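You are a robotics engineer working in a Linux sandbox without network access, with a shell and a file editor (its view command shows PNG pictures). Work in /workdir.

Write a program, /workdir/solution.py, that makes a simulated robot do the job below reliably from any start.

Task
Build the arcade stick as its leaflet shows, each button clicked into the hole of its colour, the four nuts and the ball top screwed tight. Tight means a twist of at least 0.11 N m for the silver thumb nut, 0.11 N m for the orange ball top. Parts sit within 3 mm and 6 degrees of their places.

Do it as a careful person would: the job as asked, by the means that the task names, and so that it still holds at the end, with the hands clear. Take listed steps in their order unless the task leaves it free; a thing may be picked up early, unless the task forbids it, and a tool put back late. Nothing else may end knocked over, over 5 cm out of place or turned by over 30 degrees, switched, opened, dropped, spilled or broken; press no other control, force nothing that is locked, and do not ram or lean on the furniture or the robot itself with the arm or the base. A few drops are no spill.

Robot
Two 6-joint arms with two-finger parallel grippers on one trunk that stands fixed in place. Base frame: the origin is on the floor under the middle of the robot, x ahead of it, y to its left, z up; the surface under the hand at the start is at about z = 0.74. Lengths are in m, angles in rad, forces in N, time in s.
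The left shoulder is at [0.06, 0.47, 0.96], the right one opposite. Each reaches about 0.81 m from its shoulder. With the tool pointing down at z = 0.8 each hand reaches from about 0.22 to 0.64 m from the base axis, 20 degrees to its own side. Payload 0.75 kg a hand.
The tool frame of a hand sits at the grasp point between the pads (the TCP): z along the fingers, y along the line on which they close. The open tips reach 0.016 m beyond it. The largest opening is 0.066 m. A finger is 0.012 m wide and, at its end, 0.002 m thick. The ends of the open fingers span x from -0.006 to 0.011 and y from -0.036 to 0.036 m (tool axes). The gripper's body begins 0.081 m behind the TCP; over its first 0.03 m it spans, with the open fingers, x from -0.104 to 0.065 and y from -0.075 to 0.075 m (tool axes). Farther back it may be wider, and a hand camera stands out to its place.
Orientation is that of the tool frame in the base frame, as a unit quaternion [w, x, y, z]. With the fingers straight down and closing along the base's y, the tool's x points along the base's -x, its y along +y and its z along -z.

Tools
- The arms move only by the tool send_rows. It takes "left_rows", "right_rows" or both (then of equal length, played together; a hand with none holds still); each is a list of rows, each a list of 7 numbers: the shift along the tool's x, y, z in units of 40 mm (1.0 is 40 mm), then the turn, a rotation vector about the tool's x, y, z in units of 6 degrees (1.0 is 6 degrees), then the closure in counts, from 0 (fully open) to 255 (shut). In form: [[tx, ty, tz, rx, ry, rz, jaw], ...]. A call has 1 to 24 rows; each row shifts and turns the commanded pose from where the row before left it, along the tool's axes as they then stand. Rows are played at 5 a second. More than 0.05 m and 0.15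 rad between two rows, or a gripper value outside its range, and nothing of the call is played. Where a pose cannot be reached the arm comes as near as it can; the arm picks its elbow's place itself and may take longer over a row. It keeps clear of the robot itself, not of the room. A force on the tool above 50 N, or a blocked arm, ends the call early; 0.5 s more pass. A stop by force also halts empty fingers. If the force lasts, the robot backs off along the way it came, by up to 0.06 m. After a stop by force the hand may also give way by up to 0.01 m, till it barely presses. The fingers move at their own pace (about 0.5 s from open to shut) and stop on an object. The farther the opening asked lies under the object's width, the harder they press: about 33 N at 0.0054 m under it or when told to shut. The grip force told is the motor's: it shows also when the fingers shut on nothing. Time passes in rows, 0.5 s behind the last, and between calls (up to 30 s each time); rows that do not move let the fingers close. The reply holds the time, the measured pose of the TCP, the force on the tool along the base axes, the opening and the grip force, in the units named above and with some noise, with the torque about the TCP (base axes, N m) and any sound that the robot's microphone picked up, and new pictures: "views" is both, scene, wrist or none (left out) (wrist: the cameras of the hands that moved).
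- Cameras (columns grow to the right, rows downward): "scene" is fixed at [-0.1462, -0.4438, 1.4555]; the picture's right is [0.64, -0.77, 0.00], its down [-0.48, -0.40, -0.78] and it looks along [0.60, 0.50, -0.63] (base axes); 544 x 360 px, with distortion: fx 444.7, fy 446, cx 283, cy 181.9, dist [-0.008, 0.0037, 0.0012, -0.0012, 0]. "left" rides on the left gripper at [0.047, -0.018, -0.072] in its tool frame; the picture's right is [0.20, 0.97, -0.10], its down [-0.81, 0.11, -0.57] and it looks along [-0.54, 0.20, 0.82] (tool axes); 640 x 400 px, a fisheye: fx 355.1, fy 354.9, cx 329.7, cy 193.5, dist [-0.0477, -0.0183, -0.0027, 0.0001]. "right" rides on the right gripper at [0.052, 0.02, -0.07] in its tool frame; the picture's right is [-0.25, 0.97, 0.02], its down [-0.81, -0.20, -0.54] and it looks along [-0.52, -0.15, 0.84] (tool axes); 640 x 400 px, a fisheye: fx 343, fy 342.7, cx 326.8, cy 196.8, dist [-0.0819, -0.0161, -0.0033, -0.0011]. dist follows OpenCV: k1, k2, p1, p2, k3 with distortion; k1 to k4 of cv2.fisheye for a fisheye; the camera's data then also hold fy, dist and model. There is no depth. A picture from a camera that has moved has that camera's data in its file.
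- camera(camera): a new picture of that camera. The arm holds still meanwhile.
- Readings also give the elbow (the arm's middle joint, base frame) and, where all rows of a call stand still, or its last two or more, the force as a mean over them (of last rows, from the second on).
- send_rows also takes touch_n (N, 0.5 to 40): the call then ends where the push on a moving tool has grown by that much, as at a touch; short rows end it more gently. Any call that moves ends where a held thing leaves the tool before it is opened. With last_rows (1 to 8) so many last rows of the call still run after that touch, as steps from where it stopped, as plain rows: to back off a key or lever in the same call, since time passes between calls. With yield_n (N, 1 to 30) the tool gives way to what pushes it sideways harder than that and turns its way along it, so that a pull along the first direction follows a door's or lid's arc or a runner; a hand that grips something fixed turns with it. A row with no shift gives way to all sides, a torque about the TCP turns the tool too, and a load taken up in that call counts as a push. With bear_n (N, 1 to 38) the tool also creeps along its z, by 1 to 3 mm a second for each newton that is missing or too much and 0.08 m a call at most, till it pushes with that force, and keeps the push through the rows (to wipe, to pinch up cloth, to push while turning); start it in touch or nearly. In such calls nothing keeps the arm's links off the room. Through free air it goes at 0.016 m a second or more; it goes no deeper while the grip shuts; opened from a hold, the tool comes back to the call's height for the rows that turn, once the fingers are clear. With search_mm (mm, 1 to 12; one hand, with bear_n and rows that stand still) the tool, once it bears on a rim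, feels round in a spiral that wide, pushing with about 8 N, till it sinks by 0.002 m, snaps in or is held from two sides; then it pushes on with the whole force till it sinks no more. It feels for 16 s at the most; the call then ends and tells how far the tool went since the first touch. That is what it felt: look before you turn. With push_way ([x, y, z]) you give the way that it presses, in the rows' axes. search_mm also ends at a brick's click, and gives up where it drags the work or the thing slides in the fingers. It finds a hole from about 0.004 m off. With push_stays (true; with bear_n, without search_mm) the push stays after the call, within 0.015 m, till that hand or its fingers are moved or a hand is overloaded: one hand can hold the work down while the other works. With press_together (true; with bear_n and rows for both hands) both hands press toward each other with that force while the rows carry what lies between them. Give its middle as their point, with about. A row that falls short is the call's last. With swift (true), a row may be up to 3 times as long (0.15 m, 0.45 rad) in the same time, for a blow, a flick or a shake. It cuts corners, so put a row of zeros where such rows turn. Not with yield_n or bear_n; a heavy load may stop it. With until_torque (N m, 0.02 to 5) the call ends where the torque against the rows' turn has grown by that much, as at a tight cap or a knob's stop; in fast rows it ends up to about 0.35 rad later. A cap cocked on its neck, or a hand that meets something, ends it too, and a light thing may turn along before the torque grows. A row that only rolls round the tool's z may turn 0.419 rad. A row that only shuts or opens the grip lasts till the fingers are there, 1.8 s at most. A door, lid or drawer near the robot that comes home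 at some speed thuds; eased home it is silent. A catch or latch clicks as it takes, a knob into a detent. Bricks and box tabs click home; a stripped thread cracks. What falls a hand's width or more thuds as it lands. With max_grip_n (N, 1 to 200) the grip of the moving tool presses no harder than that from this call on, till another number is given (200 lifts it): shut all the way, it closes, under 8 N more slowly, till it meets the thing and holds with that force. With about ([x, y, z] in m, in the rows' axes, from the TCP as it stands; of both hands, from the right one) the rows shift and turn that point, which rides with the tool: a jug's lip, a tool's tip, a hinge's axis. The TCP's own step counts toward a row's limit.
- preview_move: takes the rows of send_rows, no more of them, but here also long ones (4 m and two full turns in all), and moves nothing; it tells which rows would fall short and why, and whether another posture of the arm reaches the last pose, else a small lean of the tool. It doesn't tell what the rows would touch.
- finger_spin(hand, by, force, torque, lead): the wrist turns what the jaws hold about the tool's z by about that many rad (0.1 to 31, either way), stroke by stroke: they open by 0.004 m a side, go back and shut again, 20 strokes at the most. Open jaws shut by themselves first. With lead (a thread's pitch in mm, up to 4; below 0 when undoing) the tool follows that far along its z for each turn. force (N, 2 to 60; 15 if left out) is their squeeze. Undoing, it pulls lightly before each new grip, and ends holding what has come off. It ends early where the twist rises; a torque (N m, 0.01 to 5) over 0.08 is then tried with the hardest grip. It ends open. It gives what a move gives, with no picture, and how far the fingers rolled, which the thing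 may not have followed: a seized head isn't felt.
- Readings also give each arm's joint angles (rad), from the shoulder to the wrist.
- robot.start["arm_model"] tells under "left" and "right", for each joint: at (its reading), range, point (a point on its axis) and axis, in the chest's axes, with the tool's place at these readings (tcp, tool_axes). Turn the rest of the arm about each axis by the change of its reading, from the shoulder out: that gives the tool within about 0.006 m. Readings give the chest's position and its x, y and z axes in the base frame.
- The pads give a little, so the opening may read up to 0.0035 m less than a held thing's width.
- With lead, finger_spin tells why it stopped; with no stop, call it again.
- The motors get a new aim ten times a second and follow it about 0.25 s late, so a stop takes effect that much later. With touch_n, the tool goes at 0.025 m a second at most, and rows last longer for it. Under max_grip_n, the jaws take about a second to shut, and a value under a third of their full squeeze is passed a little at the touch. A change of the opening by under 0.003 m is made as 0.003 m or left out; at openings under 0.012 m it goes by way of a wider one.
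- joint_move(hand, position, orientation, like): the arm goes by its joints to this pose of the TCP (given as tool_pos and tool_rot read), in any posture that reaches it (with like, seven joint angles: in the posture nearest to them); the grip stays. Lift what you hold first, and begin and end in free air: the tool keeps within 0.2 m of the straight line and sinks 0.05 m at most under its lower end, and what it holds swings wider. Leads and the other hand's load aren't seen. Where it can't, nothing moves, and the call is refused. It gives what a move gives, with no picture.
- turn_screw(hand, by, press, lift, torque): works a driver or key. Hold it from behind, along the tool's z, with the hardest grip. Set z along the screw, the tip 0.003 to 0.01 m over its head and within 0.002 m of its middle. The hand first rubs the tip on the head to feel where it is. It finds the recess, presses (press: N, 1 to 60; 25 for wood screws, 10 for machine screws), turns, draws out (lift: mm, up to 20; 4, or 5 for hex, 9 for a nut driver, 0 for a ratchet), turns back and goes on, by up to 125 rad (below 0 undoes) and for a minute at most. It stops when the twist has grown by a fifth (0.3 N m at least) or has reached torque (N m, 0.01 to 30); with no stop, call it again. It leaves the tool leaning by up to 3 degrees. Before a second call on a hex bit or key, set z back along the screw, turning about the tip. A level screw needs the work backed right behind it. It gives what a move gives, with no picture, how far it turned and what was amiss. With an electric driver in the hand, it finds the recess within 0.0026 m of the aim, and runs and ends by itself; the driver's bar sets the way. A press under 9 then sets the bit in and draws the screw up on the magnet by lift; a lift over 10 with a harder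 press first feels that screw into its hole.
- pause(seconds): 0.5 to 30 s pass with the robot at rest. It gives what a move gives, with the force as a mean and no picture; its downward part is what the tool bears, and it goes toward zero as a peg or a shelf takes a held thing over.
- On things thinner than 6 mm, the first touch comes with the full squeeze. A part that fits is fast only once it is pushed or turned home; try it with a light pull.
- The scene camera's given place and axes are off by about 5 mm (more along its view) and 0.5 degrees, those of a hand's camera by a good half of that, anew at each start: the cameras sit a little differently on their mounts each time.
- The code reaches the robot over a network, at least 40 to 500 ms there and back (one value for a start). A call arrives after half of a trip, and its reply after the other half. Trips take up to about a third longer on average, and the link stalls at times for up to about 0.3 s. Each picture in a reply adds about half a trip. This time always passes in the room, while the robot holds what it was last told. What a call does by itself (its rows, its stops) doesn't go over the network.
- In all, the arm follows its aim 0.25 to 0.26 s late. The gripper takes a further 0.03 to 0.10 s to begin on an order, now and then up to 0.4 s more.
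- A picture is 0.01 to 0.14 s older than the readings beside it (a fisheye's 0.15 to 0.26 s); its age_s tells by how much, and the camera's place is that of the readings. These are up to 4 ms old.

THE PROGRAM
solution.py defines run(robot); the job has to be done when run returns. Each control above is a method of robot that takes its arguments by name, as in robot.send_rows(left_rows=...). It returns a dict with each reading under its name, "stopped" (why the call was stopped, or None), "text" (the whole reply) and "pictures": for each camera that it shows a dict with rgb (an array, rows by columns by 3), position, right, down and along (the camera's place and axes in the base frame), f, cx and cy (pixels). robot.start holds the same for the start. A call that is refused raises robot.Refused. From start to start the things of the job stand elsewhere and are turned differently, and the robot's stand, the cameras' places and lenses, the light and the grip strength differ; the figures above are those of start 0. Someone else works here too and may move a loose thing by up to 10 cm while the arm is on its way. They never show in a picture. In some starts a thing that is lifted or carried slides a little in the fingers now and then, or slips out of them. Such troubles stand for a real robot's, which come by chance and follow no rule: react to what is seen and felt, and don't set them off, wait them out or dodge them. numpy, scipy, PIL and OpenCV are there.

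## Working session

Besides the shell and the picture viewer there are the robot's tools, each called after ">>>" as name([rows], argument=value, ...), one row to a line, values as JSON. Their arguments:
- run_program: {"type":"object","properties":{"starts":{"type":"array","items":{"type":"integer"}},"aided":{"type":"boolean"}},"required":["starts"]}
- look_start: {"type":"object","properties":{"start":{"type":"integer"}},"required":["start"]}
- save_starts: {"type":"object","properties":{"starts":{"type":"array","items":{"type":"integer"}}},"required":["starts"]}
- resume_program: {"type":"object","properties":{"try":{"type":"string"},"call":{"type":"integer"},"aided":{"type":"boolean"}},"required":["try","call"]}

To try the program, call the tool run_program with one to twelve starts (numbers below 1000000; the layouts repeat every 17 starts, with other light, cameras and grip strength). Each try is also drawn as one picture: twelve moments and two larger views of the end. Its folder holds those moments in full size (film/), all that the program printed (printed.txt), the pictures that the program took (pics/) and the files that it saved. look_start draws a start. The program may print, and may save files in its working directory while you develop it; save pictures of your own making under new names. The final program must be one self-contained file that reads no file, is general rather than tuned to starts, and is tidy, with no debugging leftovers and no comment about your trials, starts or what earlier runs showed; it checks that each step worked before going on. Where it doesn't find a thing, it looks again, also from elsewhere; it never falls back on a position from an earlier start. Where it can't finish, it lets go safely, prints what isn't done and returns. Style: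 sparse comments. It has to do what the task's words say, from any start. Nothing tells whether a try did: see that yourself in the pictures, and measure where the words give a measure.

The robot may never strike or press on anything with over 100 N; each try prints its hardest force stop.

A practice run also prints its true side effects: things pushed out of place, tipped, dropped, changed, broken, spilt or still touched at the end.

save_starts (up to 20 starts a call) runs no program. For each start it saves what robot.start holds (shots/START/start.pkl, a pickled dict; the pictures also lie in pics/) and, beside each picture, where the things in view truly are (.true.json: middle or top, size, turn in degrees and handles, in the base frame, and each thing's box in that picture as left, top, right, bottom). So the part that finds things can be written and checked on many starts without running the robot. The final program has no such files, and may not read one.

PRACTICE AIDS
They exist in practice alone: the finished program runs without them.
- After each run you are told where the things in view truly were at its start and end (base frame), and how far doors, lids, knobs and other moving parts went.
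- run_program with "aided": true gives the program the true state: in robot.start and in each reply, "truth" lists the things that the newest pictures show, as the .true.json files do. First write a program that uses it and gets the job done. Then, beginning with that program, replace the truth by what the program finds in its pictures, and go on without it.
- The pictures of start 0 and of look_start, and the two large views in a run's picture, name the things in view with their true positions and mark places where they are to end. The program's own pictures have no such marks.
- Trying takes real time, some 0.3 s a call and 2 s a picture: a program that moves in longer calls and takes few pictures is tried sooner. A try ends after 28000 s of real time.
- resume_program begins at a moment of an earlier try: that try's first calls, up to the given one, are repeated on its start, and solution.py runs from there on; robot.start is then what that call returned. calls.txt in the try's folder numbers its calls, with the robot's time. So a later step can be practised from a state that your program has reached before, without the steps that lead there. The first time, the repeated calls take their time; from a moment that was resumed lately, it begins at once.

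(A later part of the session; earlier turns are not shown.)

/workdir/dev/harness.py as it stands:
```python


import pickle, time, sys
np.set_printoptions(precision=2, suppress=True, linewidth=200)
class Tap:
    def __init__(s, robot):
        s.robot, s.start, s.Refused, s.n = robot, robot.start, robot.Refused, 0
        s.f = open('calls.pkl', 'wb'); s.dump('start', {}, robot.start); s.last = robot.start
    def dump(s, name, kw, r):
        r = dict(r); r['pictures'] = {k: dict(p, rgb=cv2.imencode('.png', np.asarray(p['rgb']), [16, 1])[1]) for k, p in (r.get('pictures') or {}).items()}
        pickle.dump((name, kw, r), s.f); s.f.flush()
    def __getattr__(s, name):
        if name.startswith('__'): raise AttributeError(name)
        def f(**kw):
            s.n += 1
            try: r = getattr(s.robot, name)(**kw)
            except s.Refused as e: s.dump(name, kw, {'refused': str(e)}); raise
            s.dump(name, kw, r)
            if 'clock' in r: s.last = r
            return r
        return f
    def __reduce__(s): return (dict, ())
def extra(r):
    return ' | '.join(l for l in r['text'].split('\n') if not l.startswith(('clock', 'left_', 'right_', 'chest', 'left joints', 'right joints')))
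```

```bash
cd /workdir && ls && wc -l src/* dev/* && cat mk.py
```

```text
dev
mk.py
pics
runs
shots
solution.py
src
start0
up.py
v
       87 src/a_base.py
      119 src/b_shapes.py
      159 src/c_view.py
       87 src/d_kin.py
       95 src/e_parts.py
       52 src/f_calib.py
      269 src/g_find.py
      110 src/h_arm.py
        1 dev/allb.sh
       17 dev/boxfit.py
        0 dev/case5.pkl
       54 dev/explib.py
       10 dev/fing.pkl
       12 dev/fing0.py
       44 dev/fing1.py
       25 dev/fing2.py
       17 dev/fr.py
   193521 dev/g5.pkl
   381565 dev/g6.pkl
       17 dev/geo.py
       60 dev/geom.py
       24 dev/harness.py
       14 dev/insp.py
       40 dev/kin1.py
       28 dev/lib.py
        9 dev/mont.py
       20 dev/pan0.py
       48 dev/pan1.py
       36 dev/stagea.py
       25 dev/stageb.py
       14 dev/t.py
       15 dev/x1.py
   576594 total
import sys,glob
s=''.join(open(f).read() for f in sorted(glob.glob('/workdir/src/[a-z]_*.py')))
if len(sys.argv)>1: s+=open('/workdir/dev/harness.py').read()+open(sys.argv[1]).read()+'\n'+'\n'.join(sys.argv[2:])+'\n'
else: s=''.join(l for l in s.splitlines(True) if '# DEV' not in l)
compile(s,'solution.py','exec'); open('/workdir/solution.py','w').write(s)
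```

```bash
cd /workdir && cat src/a_base.py src/b_shapes.py src/c_view.py
```

```text
"""Assembles the arcade stick in the order of its leaflet, guided by the two hand cameras."""
import copy
import itertools

import cv2
import numpy as np
from scipy import ndimage
from scipy.spatial.transform import Rotation

MM = 1e-3
DEG = np.pi / 180
EX, EY, UP = np.eye(3)


def vec(*values):
    return np.array(values, float)


def first(items):
    return items[0]


def norm(v):
    return np.linalg.norm(v, axis=-1)


def unit(v):
    return v / (norm(v)[..., None] + 1e-12)


def turn(v):
    return cv2.Rodrigues(np.asarray(v, float))[0]


def turn_of(matrix):
    return Rotation.from_matrix(matrix).as_rotvec()


def turn_onto(a, b):
    axis = np.cross(a, b)
    return turn(unit(axis) * np.arctan2(norm(axis), a @ b))


def wrap(angle, period=2 * np.pi):
    return (angle + period / 2) % period - period / 2


def heading(v):
    return np.arctan2(v[1], v[0])


class Pose:
    def __init__(self, p=(0, 0, 0), R=None):
        self.p = np.array(p, float)
        self.R = np.eye(3) if R is None else R

    def __call__(self, points):
        return np.asarray(points) @ self.R.T + self.p

    def __matmul__(self, other):
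        return Pose(self(other.p), self.R @ other.R)

    def __add__(self, shift):
        return Pose(self.p + shift, self.R)

    @property
    def inv(self):
        return Pose(-self.p @ self.R, self.R.T)

    @property
    def axis(self):
        return self.R[:, 2]

    @property
    def yaw(self):
        return heading(self.R[:, 0])

    def turned(self, R, about=None):
        about = self.p if about is None else about
        return Pose(about + R @ (self.p - about), R @ self.R)

    def toward(self, other, share):
        return Pose(self.p + share * (other.p - self.p), turn(share * turn_of(other.R @ self.R.T)) @ self.R)


def flat_pose(p, yaw=0.0):
    return Pose(p, turn(UP * yaw))


LENS_LIMIT = 1.08
GAMMA = 2.2
DARKER, LIGHTER, OTHER = vec(1, 1, 1) / 3, -vec(1, 1, 1) / 3, vec(0, 0, 0)


def ring(radius, z, centre=(0, 0), count=48):
    a = np.arange(count) * 2 * np.pi / count
    return np.c_[centre[0] + radius * np.cos(a), centre[1] + radius * np.sin(a), np.full(count, z)]


def lathe(*profile, centre=(0, 0)):
    return np.vstack([ring(radius, z, centre) for radius, z in profile])


def box(xs, ys, zs):
    return np.array(list(itertools.product(xs, ys, zs)), float)


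def edge_rows(points, tangent, contrast, facing):
    """One row per edge point: place, direction, the colour change to its right, and the face that shows it."""
    return np.stack(np.broadcast_arrays(points, tangent, contrast, facing), 1)


def round_edge(radius, z, contrast, centre=(0, 0), count=32, facing=UP):
    points = ring(radius, z, centre, count)
    return edge_rows(points, np.cross(facing, points - vec(*centre, z)), contrast, facing)


def straight_edge(a, b, contrast, count, facing=0 * UP):
    a, b = vec(*a), vec(*b)
    share = (np.arange(count) + 1) / (count + 1)
    return edge_rows(a + share[:, None] * (b - a), b - a, contrast, facing)


def sides(xs, ys, z):
    corners = np.array([(xs[0], ys[0], z), (xs[1], ys[0], z), (xs[1], ys[1], z), (xs[0], ys[1], z)], float)
    return zip(corners, np.roll(corners, -1, 0))


def square_edges(xs, ys, z, contrast, pitch):
    return np.vstack([straight_edge(a, b, contrast, int(norm(b - a) / pitch)) for a, b in sides(xs, ys, z)])


def wall_edges(xs, ys, zs, pitch, outward=1):
    """The lower and upper edges of a box's upright faces, which are darker than what lies flat."""
    rows = []
    for a, b in sides(xs, ys, zs[0]):
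        a, b = (a, b)[::outward]
        facing, rise, count = unit(np.cross(b - a, UP)), UP * (zs[1] - zs[0]), int(norm(b - a) / pitch)
        rows += [straight_edge(a, b, DARKER, count, facing), straight_edge(b + rise, a + rise, DARKER, count, facing)]
    return np.vstack(rows)


class Shape:
    """The edges by which a thing is seen: its lines and the outline of its convex solids."""

    def __init__(self, size, solids=(), lines=(), outline=None, count=60, tint=None, well=None, blinds=()):
        self.solids = [s * size for s in solids]
        self.blinds = [np.array([b.min(0) + 0.1, b.max(0) - 0.1]) * size for b in blinds]
        self.lines = np.vstack([np.zeros((0, 4, 3)), *lines]) * vec(size, 1, 1, 1)[:, None]
        self.outline, self.count, self.tint = outline, count, tint
        points = np.vstack(self.solids or [self.lines[:, 0]])
        self.radius, self.height = norm(points[:, :2]).max(), points[:, 2].max()
        self.middle = UP * self.height / 2
        self.well = None if well is None else vec(*well) * size

    def edges(self, eye):
        points, facing = self.lines[:, 0], self.lines[:, 3]
        sight = unit(eye - points)
        shown = (sight * facing).sum(1) >= 0.2 * norm(facing)
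        if self.well is not None:
            at_rim = points + sight * (self.well[2] - points[:, 2:]) / np.maximum(sight[:, 2:], 0.01)
            shown &= (abs(at_rim) < self.well - 2 * MM)[:, :2].all(1) | (abs(points) > self.well - 0.1 * MM).any(1)
        for corners in self.blinds:
            passage = (corners[:, None] - points) / (sight + 1e-9)
            shown &= np.maximum(passage.min(0).max(1), 0) > passage.max(0).min(1)
        rows = self.lines[shown]
        if self.outline is not None:
            rows = np.vstack([rows, self.silhouette(eye)])
        return rows[:, 0], rows[:, 1], rows[:, 2]

    def silhouette(self, eye):
        axes = turn_onto(UP, unit(eye - self.solids[0].mean(0)))
        hulls = []
        for solid in self.solids:
            c = (solid - eye) @ axes
            flat = c[:, :2] / np.maximum(-c[:, 2:], 1e-3)
            order = cv2.convexHull(flat.astype(np.float32), returnPoints=False).ravel()
            order = np.r_[order, order[0]]
            hulls.append((solid[order], flat[order]))
        spacing = max(norm(np.diff(corner, axis=0)).sum() for corner, _ in hulls) / self.count
        points, tangents = [], []
        for corner, flat in hulls:
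            side = np.diff(corner, axis=0)
            arc = np.r_[0, np.cumsum(norm(np.cross(side, unit(corner[1:] - eye))) + 1e-9)]
            at = np.arange(spacing / 2, arc[-1], spacing)
            k = np.searchsorted(arc, at) - 1
            p = corner[k] + side[k] * ((at - arc[k]) / np.diff(arc)[k])[:, None]
            c = (p - eye) @ axes
            xy = c[:, :2] / np.maximum(-c[:, 2:], 1e-3)
            shown = np.ones(len(p), bool)
            for _, other in hulls:
                if other is not flat:
                    d, rel = np.diff(other, axis=0), xy[:, None] - other[:-1]
                    shown &= (d[:, 0] * rel[..., 1] - d[:, 1] * rel[..., 0] < 0).any(1)
            points.append(p[shown])
            tangents.append(side[k][shown])
        return edge_rows(np.vstack(points), np.vstack(tangents), self.outline, 0 * UP)

    def strength(self, profile, contrast):
        change = profile[:, 4:] - profile[:, :-4]
        if self.tint is not None:
            like = (profile / (profile.sum(-1, keepdims=True) + 30)) @ self.tint
            drop = ndimage.uniform_filter1d(like[:, :-4] - like[:, 4:], 5, axis=1)
            return np.sqrt(norm(change) * 300 * np.maximum(drop, 0))
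        signed = (change * contrast[:, None]).sum(-1)
        return np.where(contrast.any(1)[:, None], signed, norm(change) / 1.7)


class View:
    """A hand camera's picture with the best estimate of where it was taken."""

    def __init__(self, picture, arm, joints):
        self.rgb = cv2.GaussianBlur(np.float32(picture["rgb"] * arm.gain) ** GAMMA, (0, 0), 0.7) ** (1 / GAMMA)
        self.focal = vec(picture["f"], picture["fy"])
        self.centre = vec(picture["cx"], picture["cy"])
        self.dist = np.r_[np.asarray(picture["dist"])[3::-1], 1.0]
        self.arm, self.joints, self.play = arm, joints, np.zeros(6)
        self.pose = self.tool = self.opening = None
        self.free = np.ones(self.rgb.shape[:2], np.uint8)

    def project(self, points):
        c = (np.asarray(points) - self.pose.p) @ self.pose.R
        r = np.hypot(c[..., 0], c[..., 1]) + 1e-12
        angle = np.arctan2(r, c[..., 2])
        bent = np.where(angle < LENS_LIMIT, angle * np.polyval(self.dist, angle ** 2), angle + 1)
        return c[..., :2] * (bent / r)[..., None] * self.focal + self.centre

    def ray(self, pixels):
        d = (np.asarray(pixels) - self.centre) / self.focal
        table = np.linspace(0, 1.25, 250)
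        angle = np.interp(norm(d), table * np.polyval(self.dist, table ** 2), table)[..., None]
        return np.concatenate([unit(d) * np.sin(angle), np.cos(angle)], -1) @ self.pose.R.T

    def at_height(self, pixels, z):
        d = self.ray(pixels)
        return self.pose.p + d * ((z - self.pose.p[2]) / np.minimum(d[..., 2:], -1e-3))

    def cover(self, solids, grow=0):
        """Which pixels these convex solids cover."""
        mask = np.zeros(self.rgb.shape[:2], np.uint8)
        for solid in solids:
            c = (solid - self.pose.p) @ turn_onto(UP, unit(solid.mean(0) - self.pose.p))
            flat = (c[:, :2] / np.maximum(c[:, 2:], 1e-3)).astype(np.float32)
            corner = solid[cv2.convexHull(flat, returnPoints=False).ravel()]
            share = np.linspace(0, 1, 12 if len(corner) < 12 else 2)[:, None]
            rim = corner[:, None] + share * (np.roll(corner, -1, 0) - corner)[:, None]
            cv2.fillPoly(mask, [(self.project(rim.reshape(-1, 3)) * 8).astype(np.int32)], 1, shift=3)
        return cv2.dilate(mask, np.ones((2 * grow + 1,) * 2)) > 0

    def without(self, solids, grow=1):
        view = copy.copy(self)
        view.free = self.free * ~self.cover(solids, grow)
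        return view

    def mask_fingers(self):
        rows, columns = np.indices(self.rgb.shape[:2])
        radius = np.hypot(columns - self.centre[0], rows - self.centre[1])
        fingers = self.cover([self.tool(solid) for solid in finger_solids(self.opening)], 1)
        self.free = ((radius < 0.47 * self.rgb.shape[1]) & ~fingers).astype(np.uint8)

    def sample(self, points):
        return self.pixels(self.project(points))

    def pixels(self, uv):
        uv = np.float32(uv)
        return (cv2.remap(self.rgb, uv, None, cv2.INTER_LINEAR, borderMode=cv2.BORDER_REPLICATE),
                cv2.remap(self.free, uv, None, cv2.INTER_NEAREST) > 0)

    def agreement(self, shape, pose, shifts, width):
        """How many of the shape's edge points show an edge, for each shift of its pose."""
        eye, middle = self.pose.p, pose(shape.middle)
        local, tangent, contrast = (part[::2] for part in shape.edges(pose.inv(eye)))
        across = unit(np.cross(pose(local) - eye, tangent @ pose.R.T)) * width
        slide = (self.project(middle + shifts) - self.project(middle))[:, None]
        (inner, free), (outer, also) = (self.pixels(self.project(pose(local) + way * across) + slide) for way in (-1, 1))
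        change = outer - inner
        strength = np.where(contrast.any(1), (change * contrast).sum(-1), norm(change) / 1.7).clip(0)
        return np.where(free & also, strength / (strength + 25), 0.25).mean(1)

    def marks(self, shape, pose, reach):
        """Finds the shape's edges within reach pixels; each is a plane through the camera."""
        eye = self.pose.p
        local, tangent, contrast = shape.edges(pose.inv(eye))
        points, tangent = pose(local), tangent @ pose.R.T
        pixel = norm(points - eye)[:, None] / self.focal[0]
        across = unit(np.cross(points - eye, tangent)) * pixel
        along = unit(np.cross(across, points - eye)) * pixel
        steps = np.arange(-reach - 2, reach + 2.01, 0.5)
        line = points[:, None] + across[:, None] * steps[:, None]
        profile, free = self.sample(line)
        profile = (profile + self.sample(line + 1.3 * along[:, None])[0]
                   + self.sample(line - 1.3 * along[:, None])[0]) / 3
        free = ndimage.minimum_filter1d(free, 7, axis=1)[:, 2:-2]
        steps = steps[2:-2]
        strength = shape.strength(profile, contrast) * free
        peak = np.zeros(strength.shape, bool)
        peak[:, 1:-1] = ((strength[:, 1:-1] >= strength[:, :-2]) & (strength[:, 1:-1] > strength[:, 2:])
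                         & free[:, :-2] & free[:, 2:])
        best = np.argmax(strength * peak * np.exp(-0.5 * (steps / reach) ** 2), 1).clip(1, len(steps) - 2)
        index = np.arange(len(best))
        height = (strength * peak)[index, best]
        # The lens blurs light, not pixel values, so the edge's exact place is taken from linear brightness.
        way = np.where(contrast.any(1)[:, None], contrast, profile[index, best + 4] - profile[index, best])
        light = (profile ** GAMMA * way[:, None]).sum(-1)
        rise = light[:, 4:] - light[:, :-4]
        best = np.argmax(rise * (abs(np.arange(len(steps)) - best[:, None]) <= 2), 1).clip(1, len(steps) - 2)
        low, top, high = (rise[index, best + k] for k in (-1, 0, 1))
        offset = steps[best] + 0.25 * np.clip((high - low) / np.maximum(2 * top - low - high, 1e-6), -1, 1)
        seen = free[:, len(steps) // 2]
        found = seen & (height > 5)
        normal = unit(np.cross(points + across * offset[:, None] - eye, tangent)) @ self.pose.R
        return Marks(self, local[found], normal[found], np.minimum(height[found] / 20, 1), seen.sum(), len(seen))


class Marks:
    def __init__(self, view, local, normal, weight, seen, total):
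        self.view, self.local, self.normal, self.weight = view, local, normal, weight
        self.seen, self.total = seen, total

    def residual(self, pose):
        """Edge errors in pixels, the edge points and the errors' gradients at them."""
        points = pose(self.local)
        sight = points - self.view.pose.p
        slope = self.normal @ self.view.pose.R.T * (self.view.focal[0] / norm(sight))[:, None]
        return (slope * sight).sum(1), points, slope


class Fit:
    """Moves a shape until its edges lie on those of the pictures; slack bounds each shift and turn."""

    def __init__(self, views, shape, pose, slack, reaches=(10, 6, 3, 2), frame=None):
        frame = Pose(pose(shape.middle)) if frame is None else frame
        pivot, axes = pose.inv(frame.p), frame.R
        # After the pose come the edges' swell and, among several pictures, each one's own small shift.
        prior = 1 / np.r_[slack, 0.15, [(0.6 if len(views) > 1 else 0.001) * MM] * 3 * len(views)] ** 2
        moved = np.zeros(len(prior))
        self.pose, self.support, self.share, self.marks = pose, 0.0, 0.0, []
        for reach in reaches:
            marks = [view.marks(shape, pose, reach) for view in views]
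            sure = np.concatenate([[]] + [m.weight for m in marks])
            if len(sure) < 6:
                return
            source = np.repeat(np.eye(len(views)), [len(m.weight) for m in marks], axis=0)
            for _ in range(4):
                error, points, slope = (np.concatenate(x) for x in zip(*(m.residual(pose) for m in marks)))
                J = np.c_[slope @ axes, np.cross(points - pose(pivot), slope) @ axes, np.ones(len(error)),
                          (source[:, :, None] * slope[:, None]).reshape(len(error), -1)]
                error += J[:, 6:] @ moved[6:]
                weight = sure / (1 + (error / (0.3 * reach)) ** 2) * 6 / (1 + len(sure) / 100)
                H = (J.T * weight) @ J + np.diag(prior)
                step = -np.linalg.solve(H, (J.T * weight) @ error + prior * moved)
                moved += step
                pose = pose.turned(turn(axes @ step[3:6]), pose(pivot)) + axes @ step[:3]
        seen = sum(m.seen for m in marks)
        self.pose, self.marks = pose, marks
        self.support = float((sure * np.exp(-(error + J @ step) ** 2)).sum() / seen)
        self.share = seen / sum(m.total for m in marks)
        self.doubt = np.sqrt(np.diag(np.linalg.inv(H)))[:6]


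def scan(views, shape, poses, shifts, width):
    """Each pose at its best shift, the most promising first."""
    scores = [sum(view.agreement(shape, pose, shifts, width) for view in views) for pose in poses]
    ranked = sorted(zip(scores, poses), key=lambda item: -item[0].max())
    return [pose + shifts[score.argmax()] for score, pose in ranked]
```

```bash
cd /workdir && cat src/d_kin.py src/e_parts.py src/f_calib.py
```

```text
UPPER_ARM, FOREARM, HAND = vec(0.06, 0, 0.3), 0.3, 0.2
JOINT_AXES = (UP, EY, EY, UP, EY, UP)
JOINT_LOW = vec(-2.9, -1.5, 0.42, -2.0, 0.25, -2.95)
JOINT_HIGH = vec(2.9, 1.17, 2.7, 2.0, 2.1, 2.95)
FINGERTIP = vec(3, 0, 16) * MM


def finger_solids(opening):
    """Convex pieces of both fingers in the tool frame."""
    tip = np.vstack([box((-2, 7.9), (0, 2), (16,)), box((-18.6, 17), (4.5, 22.3), (-30,))])
    root = np.vstack([box((-17, 16.5), (3.5, 22), (-24,)), box((-20, 19), (4, 30), (-33, -50)),
                      box((-30, 22), (4, 20), (-81,))])
    return [(solid * MM + EY * opening / 2) * vec(1, side, 1) for solid in (tip, root) for side in (1, -1)]


def finger_outline(opening):
    y = opening / 2 / MM
    sides = (((-18.6, y + 4.55, -30), (-2, y, 16), 20), ((-1.5, y, 16.1), (7.4, y, 16.1), 8),
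             ((7.9, y + 1.95, 16), (14.7, y + 17.2, -18.5), 20))
    return Shape(MM, lines=[straight_edge(a * vec(1, side, 1), b * vec(1, side, 1), -side * DARKER, count)
                            for a, b, count in sides for side in (1, -1)])


class Linkage:
    """One arm's geometry, its joints' zero errors and the place of its camera."""

    def __init__(self, start, side):
        self.side = side
        self.signs = vec(-1, 1, 1, -1, 1, -1) if side == "left" else np.ones(6)
        self.shoulder = vec(*start["arm_model"][side]["point"][1]) + start["chest position"]
        self.offsets, self.gain = np.zeros(6), np.ones(3)
        self.told_mount = self.forward(self.joints(start)).inv @ self.told_camera(start["pictures"][side])
        self.mount = self.told_mount

    def joints(self, reading):
        return np.delete(reading[self.side + "_joint angles"], 2) * self.signs

    @staticmethod
    def told_camera(picture):
        return Pose(picture["position"], turn(turn_of(np.c_[picture["right"], picture["down"], picture["along"]])))

    def frames(self, q):
        pose, frames = Pose(self.shoulder), []
        for axis, angle, link in zip(JOINT_AXES, q, (0 * UP, UPPER_ARM, FOREARM * UP, 0 * UP, 0 * UP, HAND * UP)):
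            frames.append((pose.p, pose.R @ axis))
            R = pose.R @ turn(axis * angle)
            pose = Pose(pose.p + R @ link, R)
        return pose, np.array(frames)

    def forward(self, q):
        return self.frames(q)[0]

    def inverse(self, pose):
        wrist = pose.p - HAND * pose.axis - self.shoulder
        upper, kink = norm(UPPER_ARM), np.arctan2(UPPER_ARM[0], UPPER_ARM[2])
        bend = np.arccos(np.clip((wrist @ wrist - upper ** 2 - FOREARM ** 2) / (2 * upper * FOREARM), -1, 1))
        lean = (np.arctan2(norm(wrist[:2]), wrist[2])
                - np.arctan2(FOREARM * np.sin(bend), upper + FOREARM * np.cos(bend)))
        W = (turn(UP * heading(wrist)) @ turn(EY * (lean + bend))).T @ pose.R
        return vec(heading(wrist), lean - kink, bend + kink,
                   heading(W[:, 2]), np.arccos(np.clip(W[2, 2], -1, 1)), np.arctan2(W[2, 1], -W[2, 0]))

    def margins(self, pose):
        q = self.inverse(pose) - self.offsets
        return np.minimum(q - JOINT_LOW, JOINT_HIGH - q)

    def view(self, picture, opening):
        view = View(picture, self, self.inverse(self.told_camera(picture) @ self.told_mount.inv))
        view.opening = opening
        self.settle(view)
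        return view

    def settle(self, view):
        view.tool = self.forward(view.joints + self.offsets + view.play)
        view.pose = view.tool @ self.mount

    def find_mount(self, views):
        """The fingers stay put in the picture while the room changes, which shows where the camera sits."""
        steady = copy.copy(views[0])
        steady.rgb = np.percentile([view.rgb for view in views], 75, axis=0).astype(np.float32)
        steady.pose, steady.free = self.told_mount, np.ones_like(steady.free)
        fit = Fit([steady], finger_outline(steady.opening), Pose(), [3 * MM] * 3 + [0.3 * DEG] * 3,
                  (30, 25, 10, 4, 2))
        if fit.support > 0.6:
            self.mount = fit.pose.inv @ self.told_mount


# Sizes in mm at full scale. The case's x runs from the lever to the buttons, its y toward the white button.
RIM, FLOOR, FEET, PLATE, STUD_TOP, MAT = 43, 3, 2, 3, 56.5, 8
SEAT, PINS, PIN_BED = (-72, 0), (36, 0), 8
STUDS = [(x, y) for y in (-65, 65) for x in (-110, 110)]
HOLES = ([(colour, (x, y - row)) for colour, x, y in (("red", -20, 10), ("yellow", 16, 22), ("green", 52, 22),
                                                      ("blue", 88, 18)) for row in (0, 38)] + [("white", (34, 60))])
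COLLAR_TOP, SHOULDER, SHAFT_TOP = 38.5, 73, 83
PARTS = {"board": 1, "lever": 1, "ball": 1, "red": 2, "yellow": 2, "green": 2, "blue": 2,
         "washer": 1, "white": 1, "sleeve": 1, "nut": 4}
BUTTONS = ("red", "yellow", "green", "blue", "white")
TINTS = {"red": vec(1, -0.6, -0.4), "yellow": vec(0.6, 0.4, -1.4), "green": vec(-0.7, 1, -0.6),
         "blue": vec(-0.5, -0.5, 1), "ball": vec(1, -0.2, -0.8)}
RING_CHANNEL = {"red": EX, "yellow": EX, "green": vec(-0.4, 1, 0), "blue": vec(-0.2, 0, 1), "white": DARKER}


def case_shape(size):
    inside = wall_edges((-122.4, 122.4), (-77.4, 77.4), (FLOOR, RIM), 14, -1)
    lines = [wall_edges((-125, 125), (-80, 80), (0, RIM), 14), inside[inside[:, 0, 2] < RIM / 2]]
    lines += [square_edges((x - 4, x + 4), (-14, 14), PIN_BED, LIGHTER, 2.3) for x in (PINS[0] - 33, PINS[0] + 33)]
    for rib in (vec(26.6, 28.4), vec(-28.4, -26.6)):
        lines += [wall_edges(SEAT[0] + rib, (-18, 18), (FLOOR, 13), 4.2),
                  wall_edges(SEAT[0] + vec(-18, 18), rib, (FLOOR, 13), 4.2)]
    return Shape(size, [box((-125, 125), (-80, 80), (0, RIM))], lines, DARKER, well=(125, 80, RIM))


def panel_shape(size):
    lines = [straight_edge(a, b, -UP, 24) for a, b in list(sides((-125, 125), (-45, 80), PLATE))[1:]]
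    lines += [round_edge(12, PLATE, vec(-0.3, 0.3, 0.7), SEAT), round_edge(25, PLATE, EX, SEAT)]
    lines += [round_edge(3, PLATE, DARKER, stud, 12) for stud in STUDS[2:]]
    for colour, place in HOLES:
        lines.append(round_edge(12 if colour == "white" else 15, PLATE, RING_CHANNEL[colour], place, 20))
        if colour != "white":
            lines.append(round_edge(17.8, PLATE, UP if colour in ("red", "yellow") else EX, place, 20))
    return Shape(size, [box((-125, 125), (-80, 80), (0, PLATE))], lines)


def board_shape(size):
    plugs = ((8, 15), (-15, -8))
    lines = [square_edges((-40, 40), (-18, 18), 1.6, OTHER, 4)]
    lines += [square_edges((-22, 22), ys, 11.5, LIGHTER, 3.4) for ys in plugs]
    lines += [round_edge(2.5, 1.6, EX, (x, 0), 12) for x in (-33, 33)]
    blocks = [box((-22, 22), ys, (1.6, 11.5)) for ys in plugs]
    return Shape(size, [box((-40, 40), (-18, 18), (0, 1.6))] + blocks, lines, blinds=blocks)


def lever_shape(size):
    solids = [box((-26, 26), (-26, 26), (0, 33.5)), lathe((4.5, 33.5), (4.5, SHOULDER)),
              lathe((3, SHOULDER), (3, SHAFT_TOP))]
    return Shape(size, solids, [round_edge(9, COLLAR_TOP, LIGHTER, count=20),
                                wall_edges((-26, 26), (-26, 26), (0, 33), 5)], OTHER)


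def button_shape(size, radius, tint):
    solids = [lathe((radius, 20.3), (radius, 21.6), (radius - 1.2, 23)), lathe((radius - 2.6, 0), (radius - 2.6, 20.3)),
              lathe((radius - 4.5, 23), (radius - 4.5, 26), (radius / 3, 28))]
    return Shape(size, solids, outline=OTHER, tint=tint)


def tube_shape(size, radius, height, bore, outline, rim=None):
    lines = []
    for z, facing in ((height, UP), (0, -UP)):
        lines.append(round_edge(bore, z, DARKER if height > bore else OTHER, count=20, facing=facing))
        if rim is not None:
            lines.append(round_edge(radius, z, rim, count=40, facing=facing))
    return Shape(size, [lathe((radius, 0), (radius, height))], lines, outline)


def part_shapes(scale):
    size = scale * MM
    sphere = lathe(*[(17.1 * np.sin(a), 17 - 17.1 * np.cos(a)) for a in np.linspace(0.1, 3.1, 20)])
    shapes = {colour: button_shape(size, 13.5 if colour == "white" else 16.5, TINTS.get(colour)) for colour, _ in HOLES}
    return dict(shapes, case=case_shape(size), panel=panel_shape(size), board=board_shape(size),
                lever=lever_shape(size), ball=Shape(size, [sphere], outline=OTHER, tint=TINTS["ball"]),
                sleeve=tube_shape(size, 6.5, 32, 5, DARKER), washer=tube_shape(size, 18, 2, 7.5, OTHER),
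                nut=tube_shape(size, 9.3, 14, 2.6, OTHER, OTHER))


class Thing:
    def __init__(self, kind, pose, shapes):
        self.kind, self.pose, self.shapes = kind, pose, shapes
        self.seat = None

    @property
    def shape(self):
        return self.shapes[self.kind]

    @property
    def solids(self):
        return [self.pose(solid) for solid in self.shape.solids]

    @property
    def middle(self):
        return self.pose(self.shape.middle)


ZERO_SPREAD = vec(1.5, 1.5, 1.5, 2, 2, 4) * DEG
MOUNT_SPREAD = np.r_[[0.4 * MM] * 3, [0.25 * DEG] * 3]
PLAY_SPREAD = 0.08 * DEG


def adjust(sightings, rounds=(30, 15, 8, 4, 2, 1, 1, 0.7, 0.7)):
    """Fits the arms' zero errors, the things' poses and their common size to all (thing, marks) at once."""
    arms = list(dict.fromkeys(marks.view.arm for _, marks in sightings))
    views = list(dict.fromkeys(marks.view for _, marks in sightings))
    things = list(dict.fromkeys(thing for thing, _ in sightings))
    spreads = ([(arm, np.r_[ZERO_SPREAD, MOUNT_SPREAD]) for arm in arms] + [(v, [PLAY_SPREAD] * 6) for v in views]
               + [(thing, [0.1, 0.1, 0.05, 0.3, 0.3]) for thing in things] + [("size", [0.05])])
    ends = np.cumsum([len(spread) for _, spread in spreads])
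    index = {key: np.arange(end - len(spread), end) for (key, spread), end in zip(spreads, ends)}
    prior = 1 / np.concatenate([spread for _, spread in spreads]) ** 2
    state = np.zeros(len(prior))
    for arm in arms:
        state[index[arm][:6]] = arm.offsets
    for view in views:
        state[index[view]] = view.play
    for tolerance in rounds:
        H, gradient = np.diag(prior), prior * state
        for thing, marks in sightings:
            view = marks.view
            error, points, slope = marks.residual(thing.pose)
            error += state[index[thing][4]]
            frames = view.arm.frames(view.joints + view.arm.offsets)[1]
            joints = -np.column_stack([np.cross(points - at, slope) @ axis for at, axis in frames])
            J = np.c_[joints, -slope @ view.tool.R, -np.cross(points - view.tool(FINGERTIP), slope) @ view.tool.R,
                      joints, slope, np.cross(points - thing.pose.p, slope)[:, 2], np.ones(len(error)),
                      (slope * (points - thing.pose.p)).sum(1)]
            columns = np.r_[index[view.arm], index[view], index[thing], index["size"]]
            weight = marks.weight / (tolerance ** 2 + error ** 2) * 2 / (1 + len(error) / 100)
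            weight /= 1 + (np.median(abs(error)) / tolerance) ** 2
            H[np.ix_(columns, columns)] += (J.T * weight) @ J
            gradient[columns] += (J.T * weight) @ error
        step = -np.linalg.solve(H, gradient)
        state += step
        for arm in arms:
            change = step[index[arm]]
            arm.offsets = arm.offsets + change[:6]
            arm.mount = arm.mount.turned(turn(change[9:]), FINGERTIP) + change[6:9]
        for view in views:
            view.play = state[index[view]]
            view.arm.settle(view)
        for thing in things:
            thing.pose = thing.pose.turned(turn(UP * step[index[thing][3]])) + step[index[thing][:3]]
        for _, marks in sightings:
            marks.local = marks.local * np.exp(step[-1])
    return np.exp(state[-1])
```

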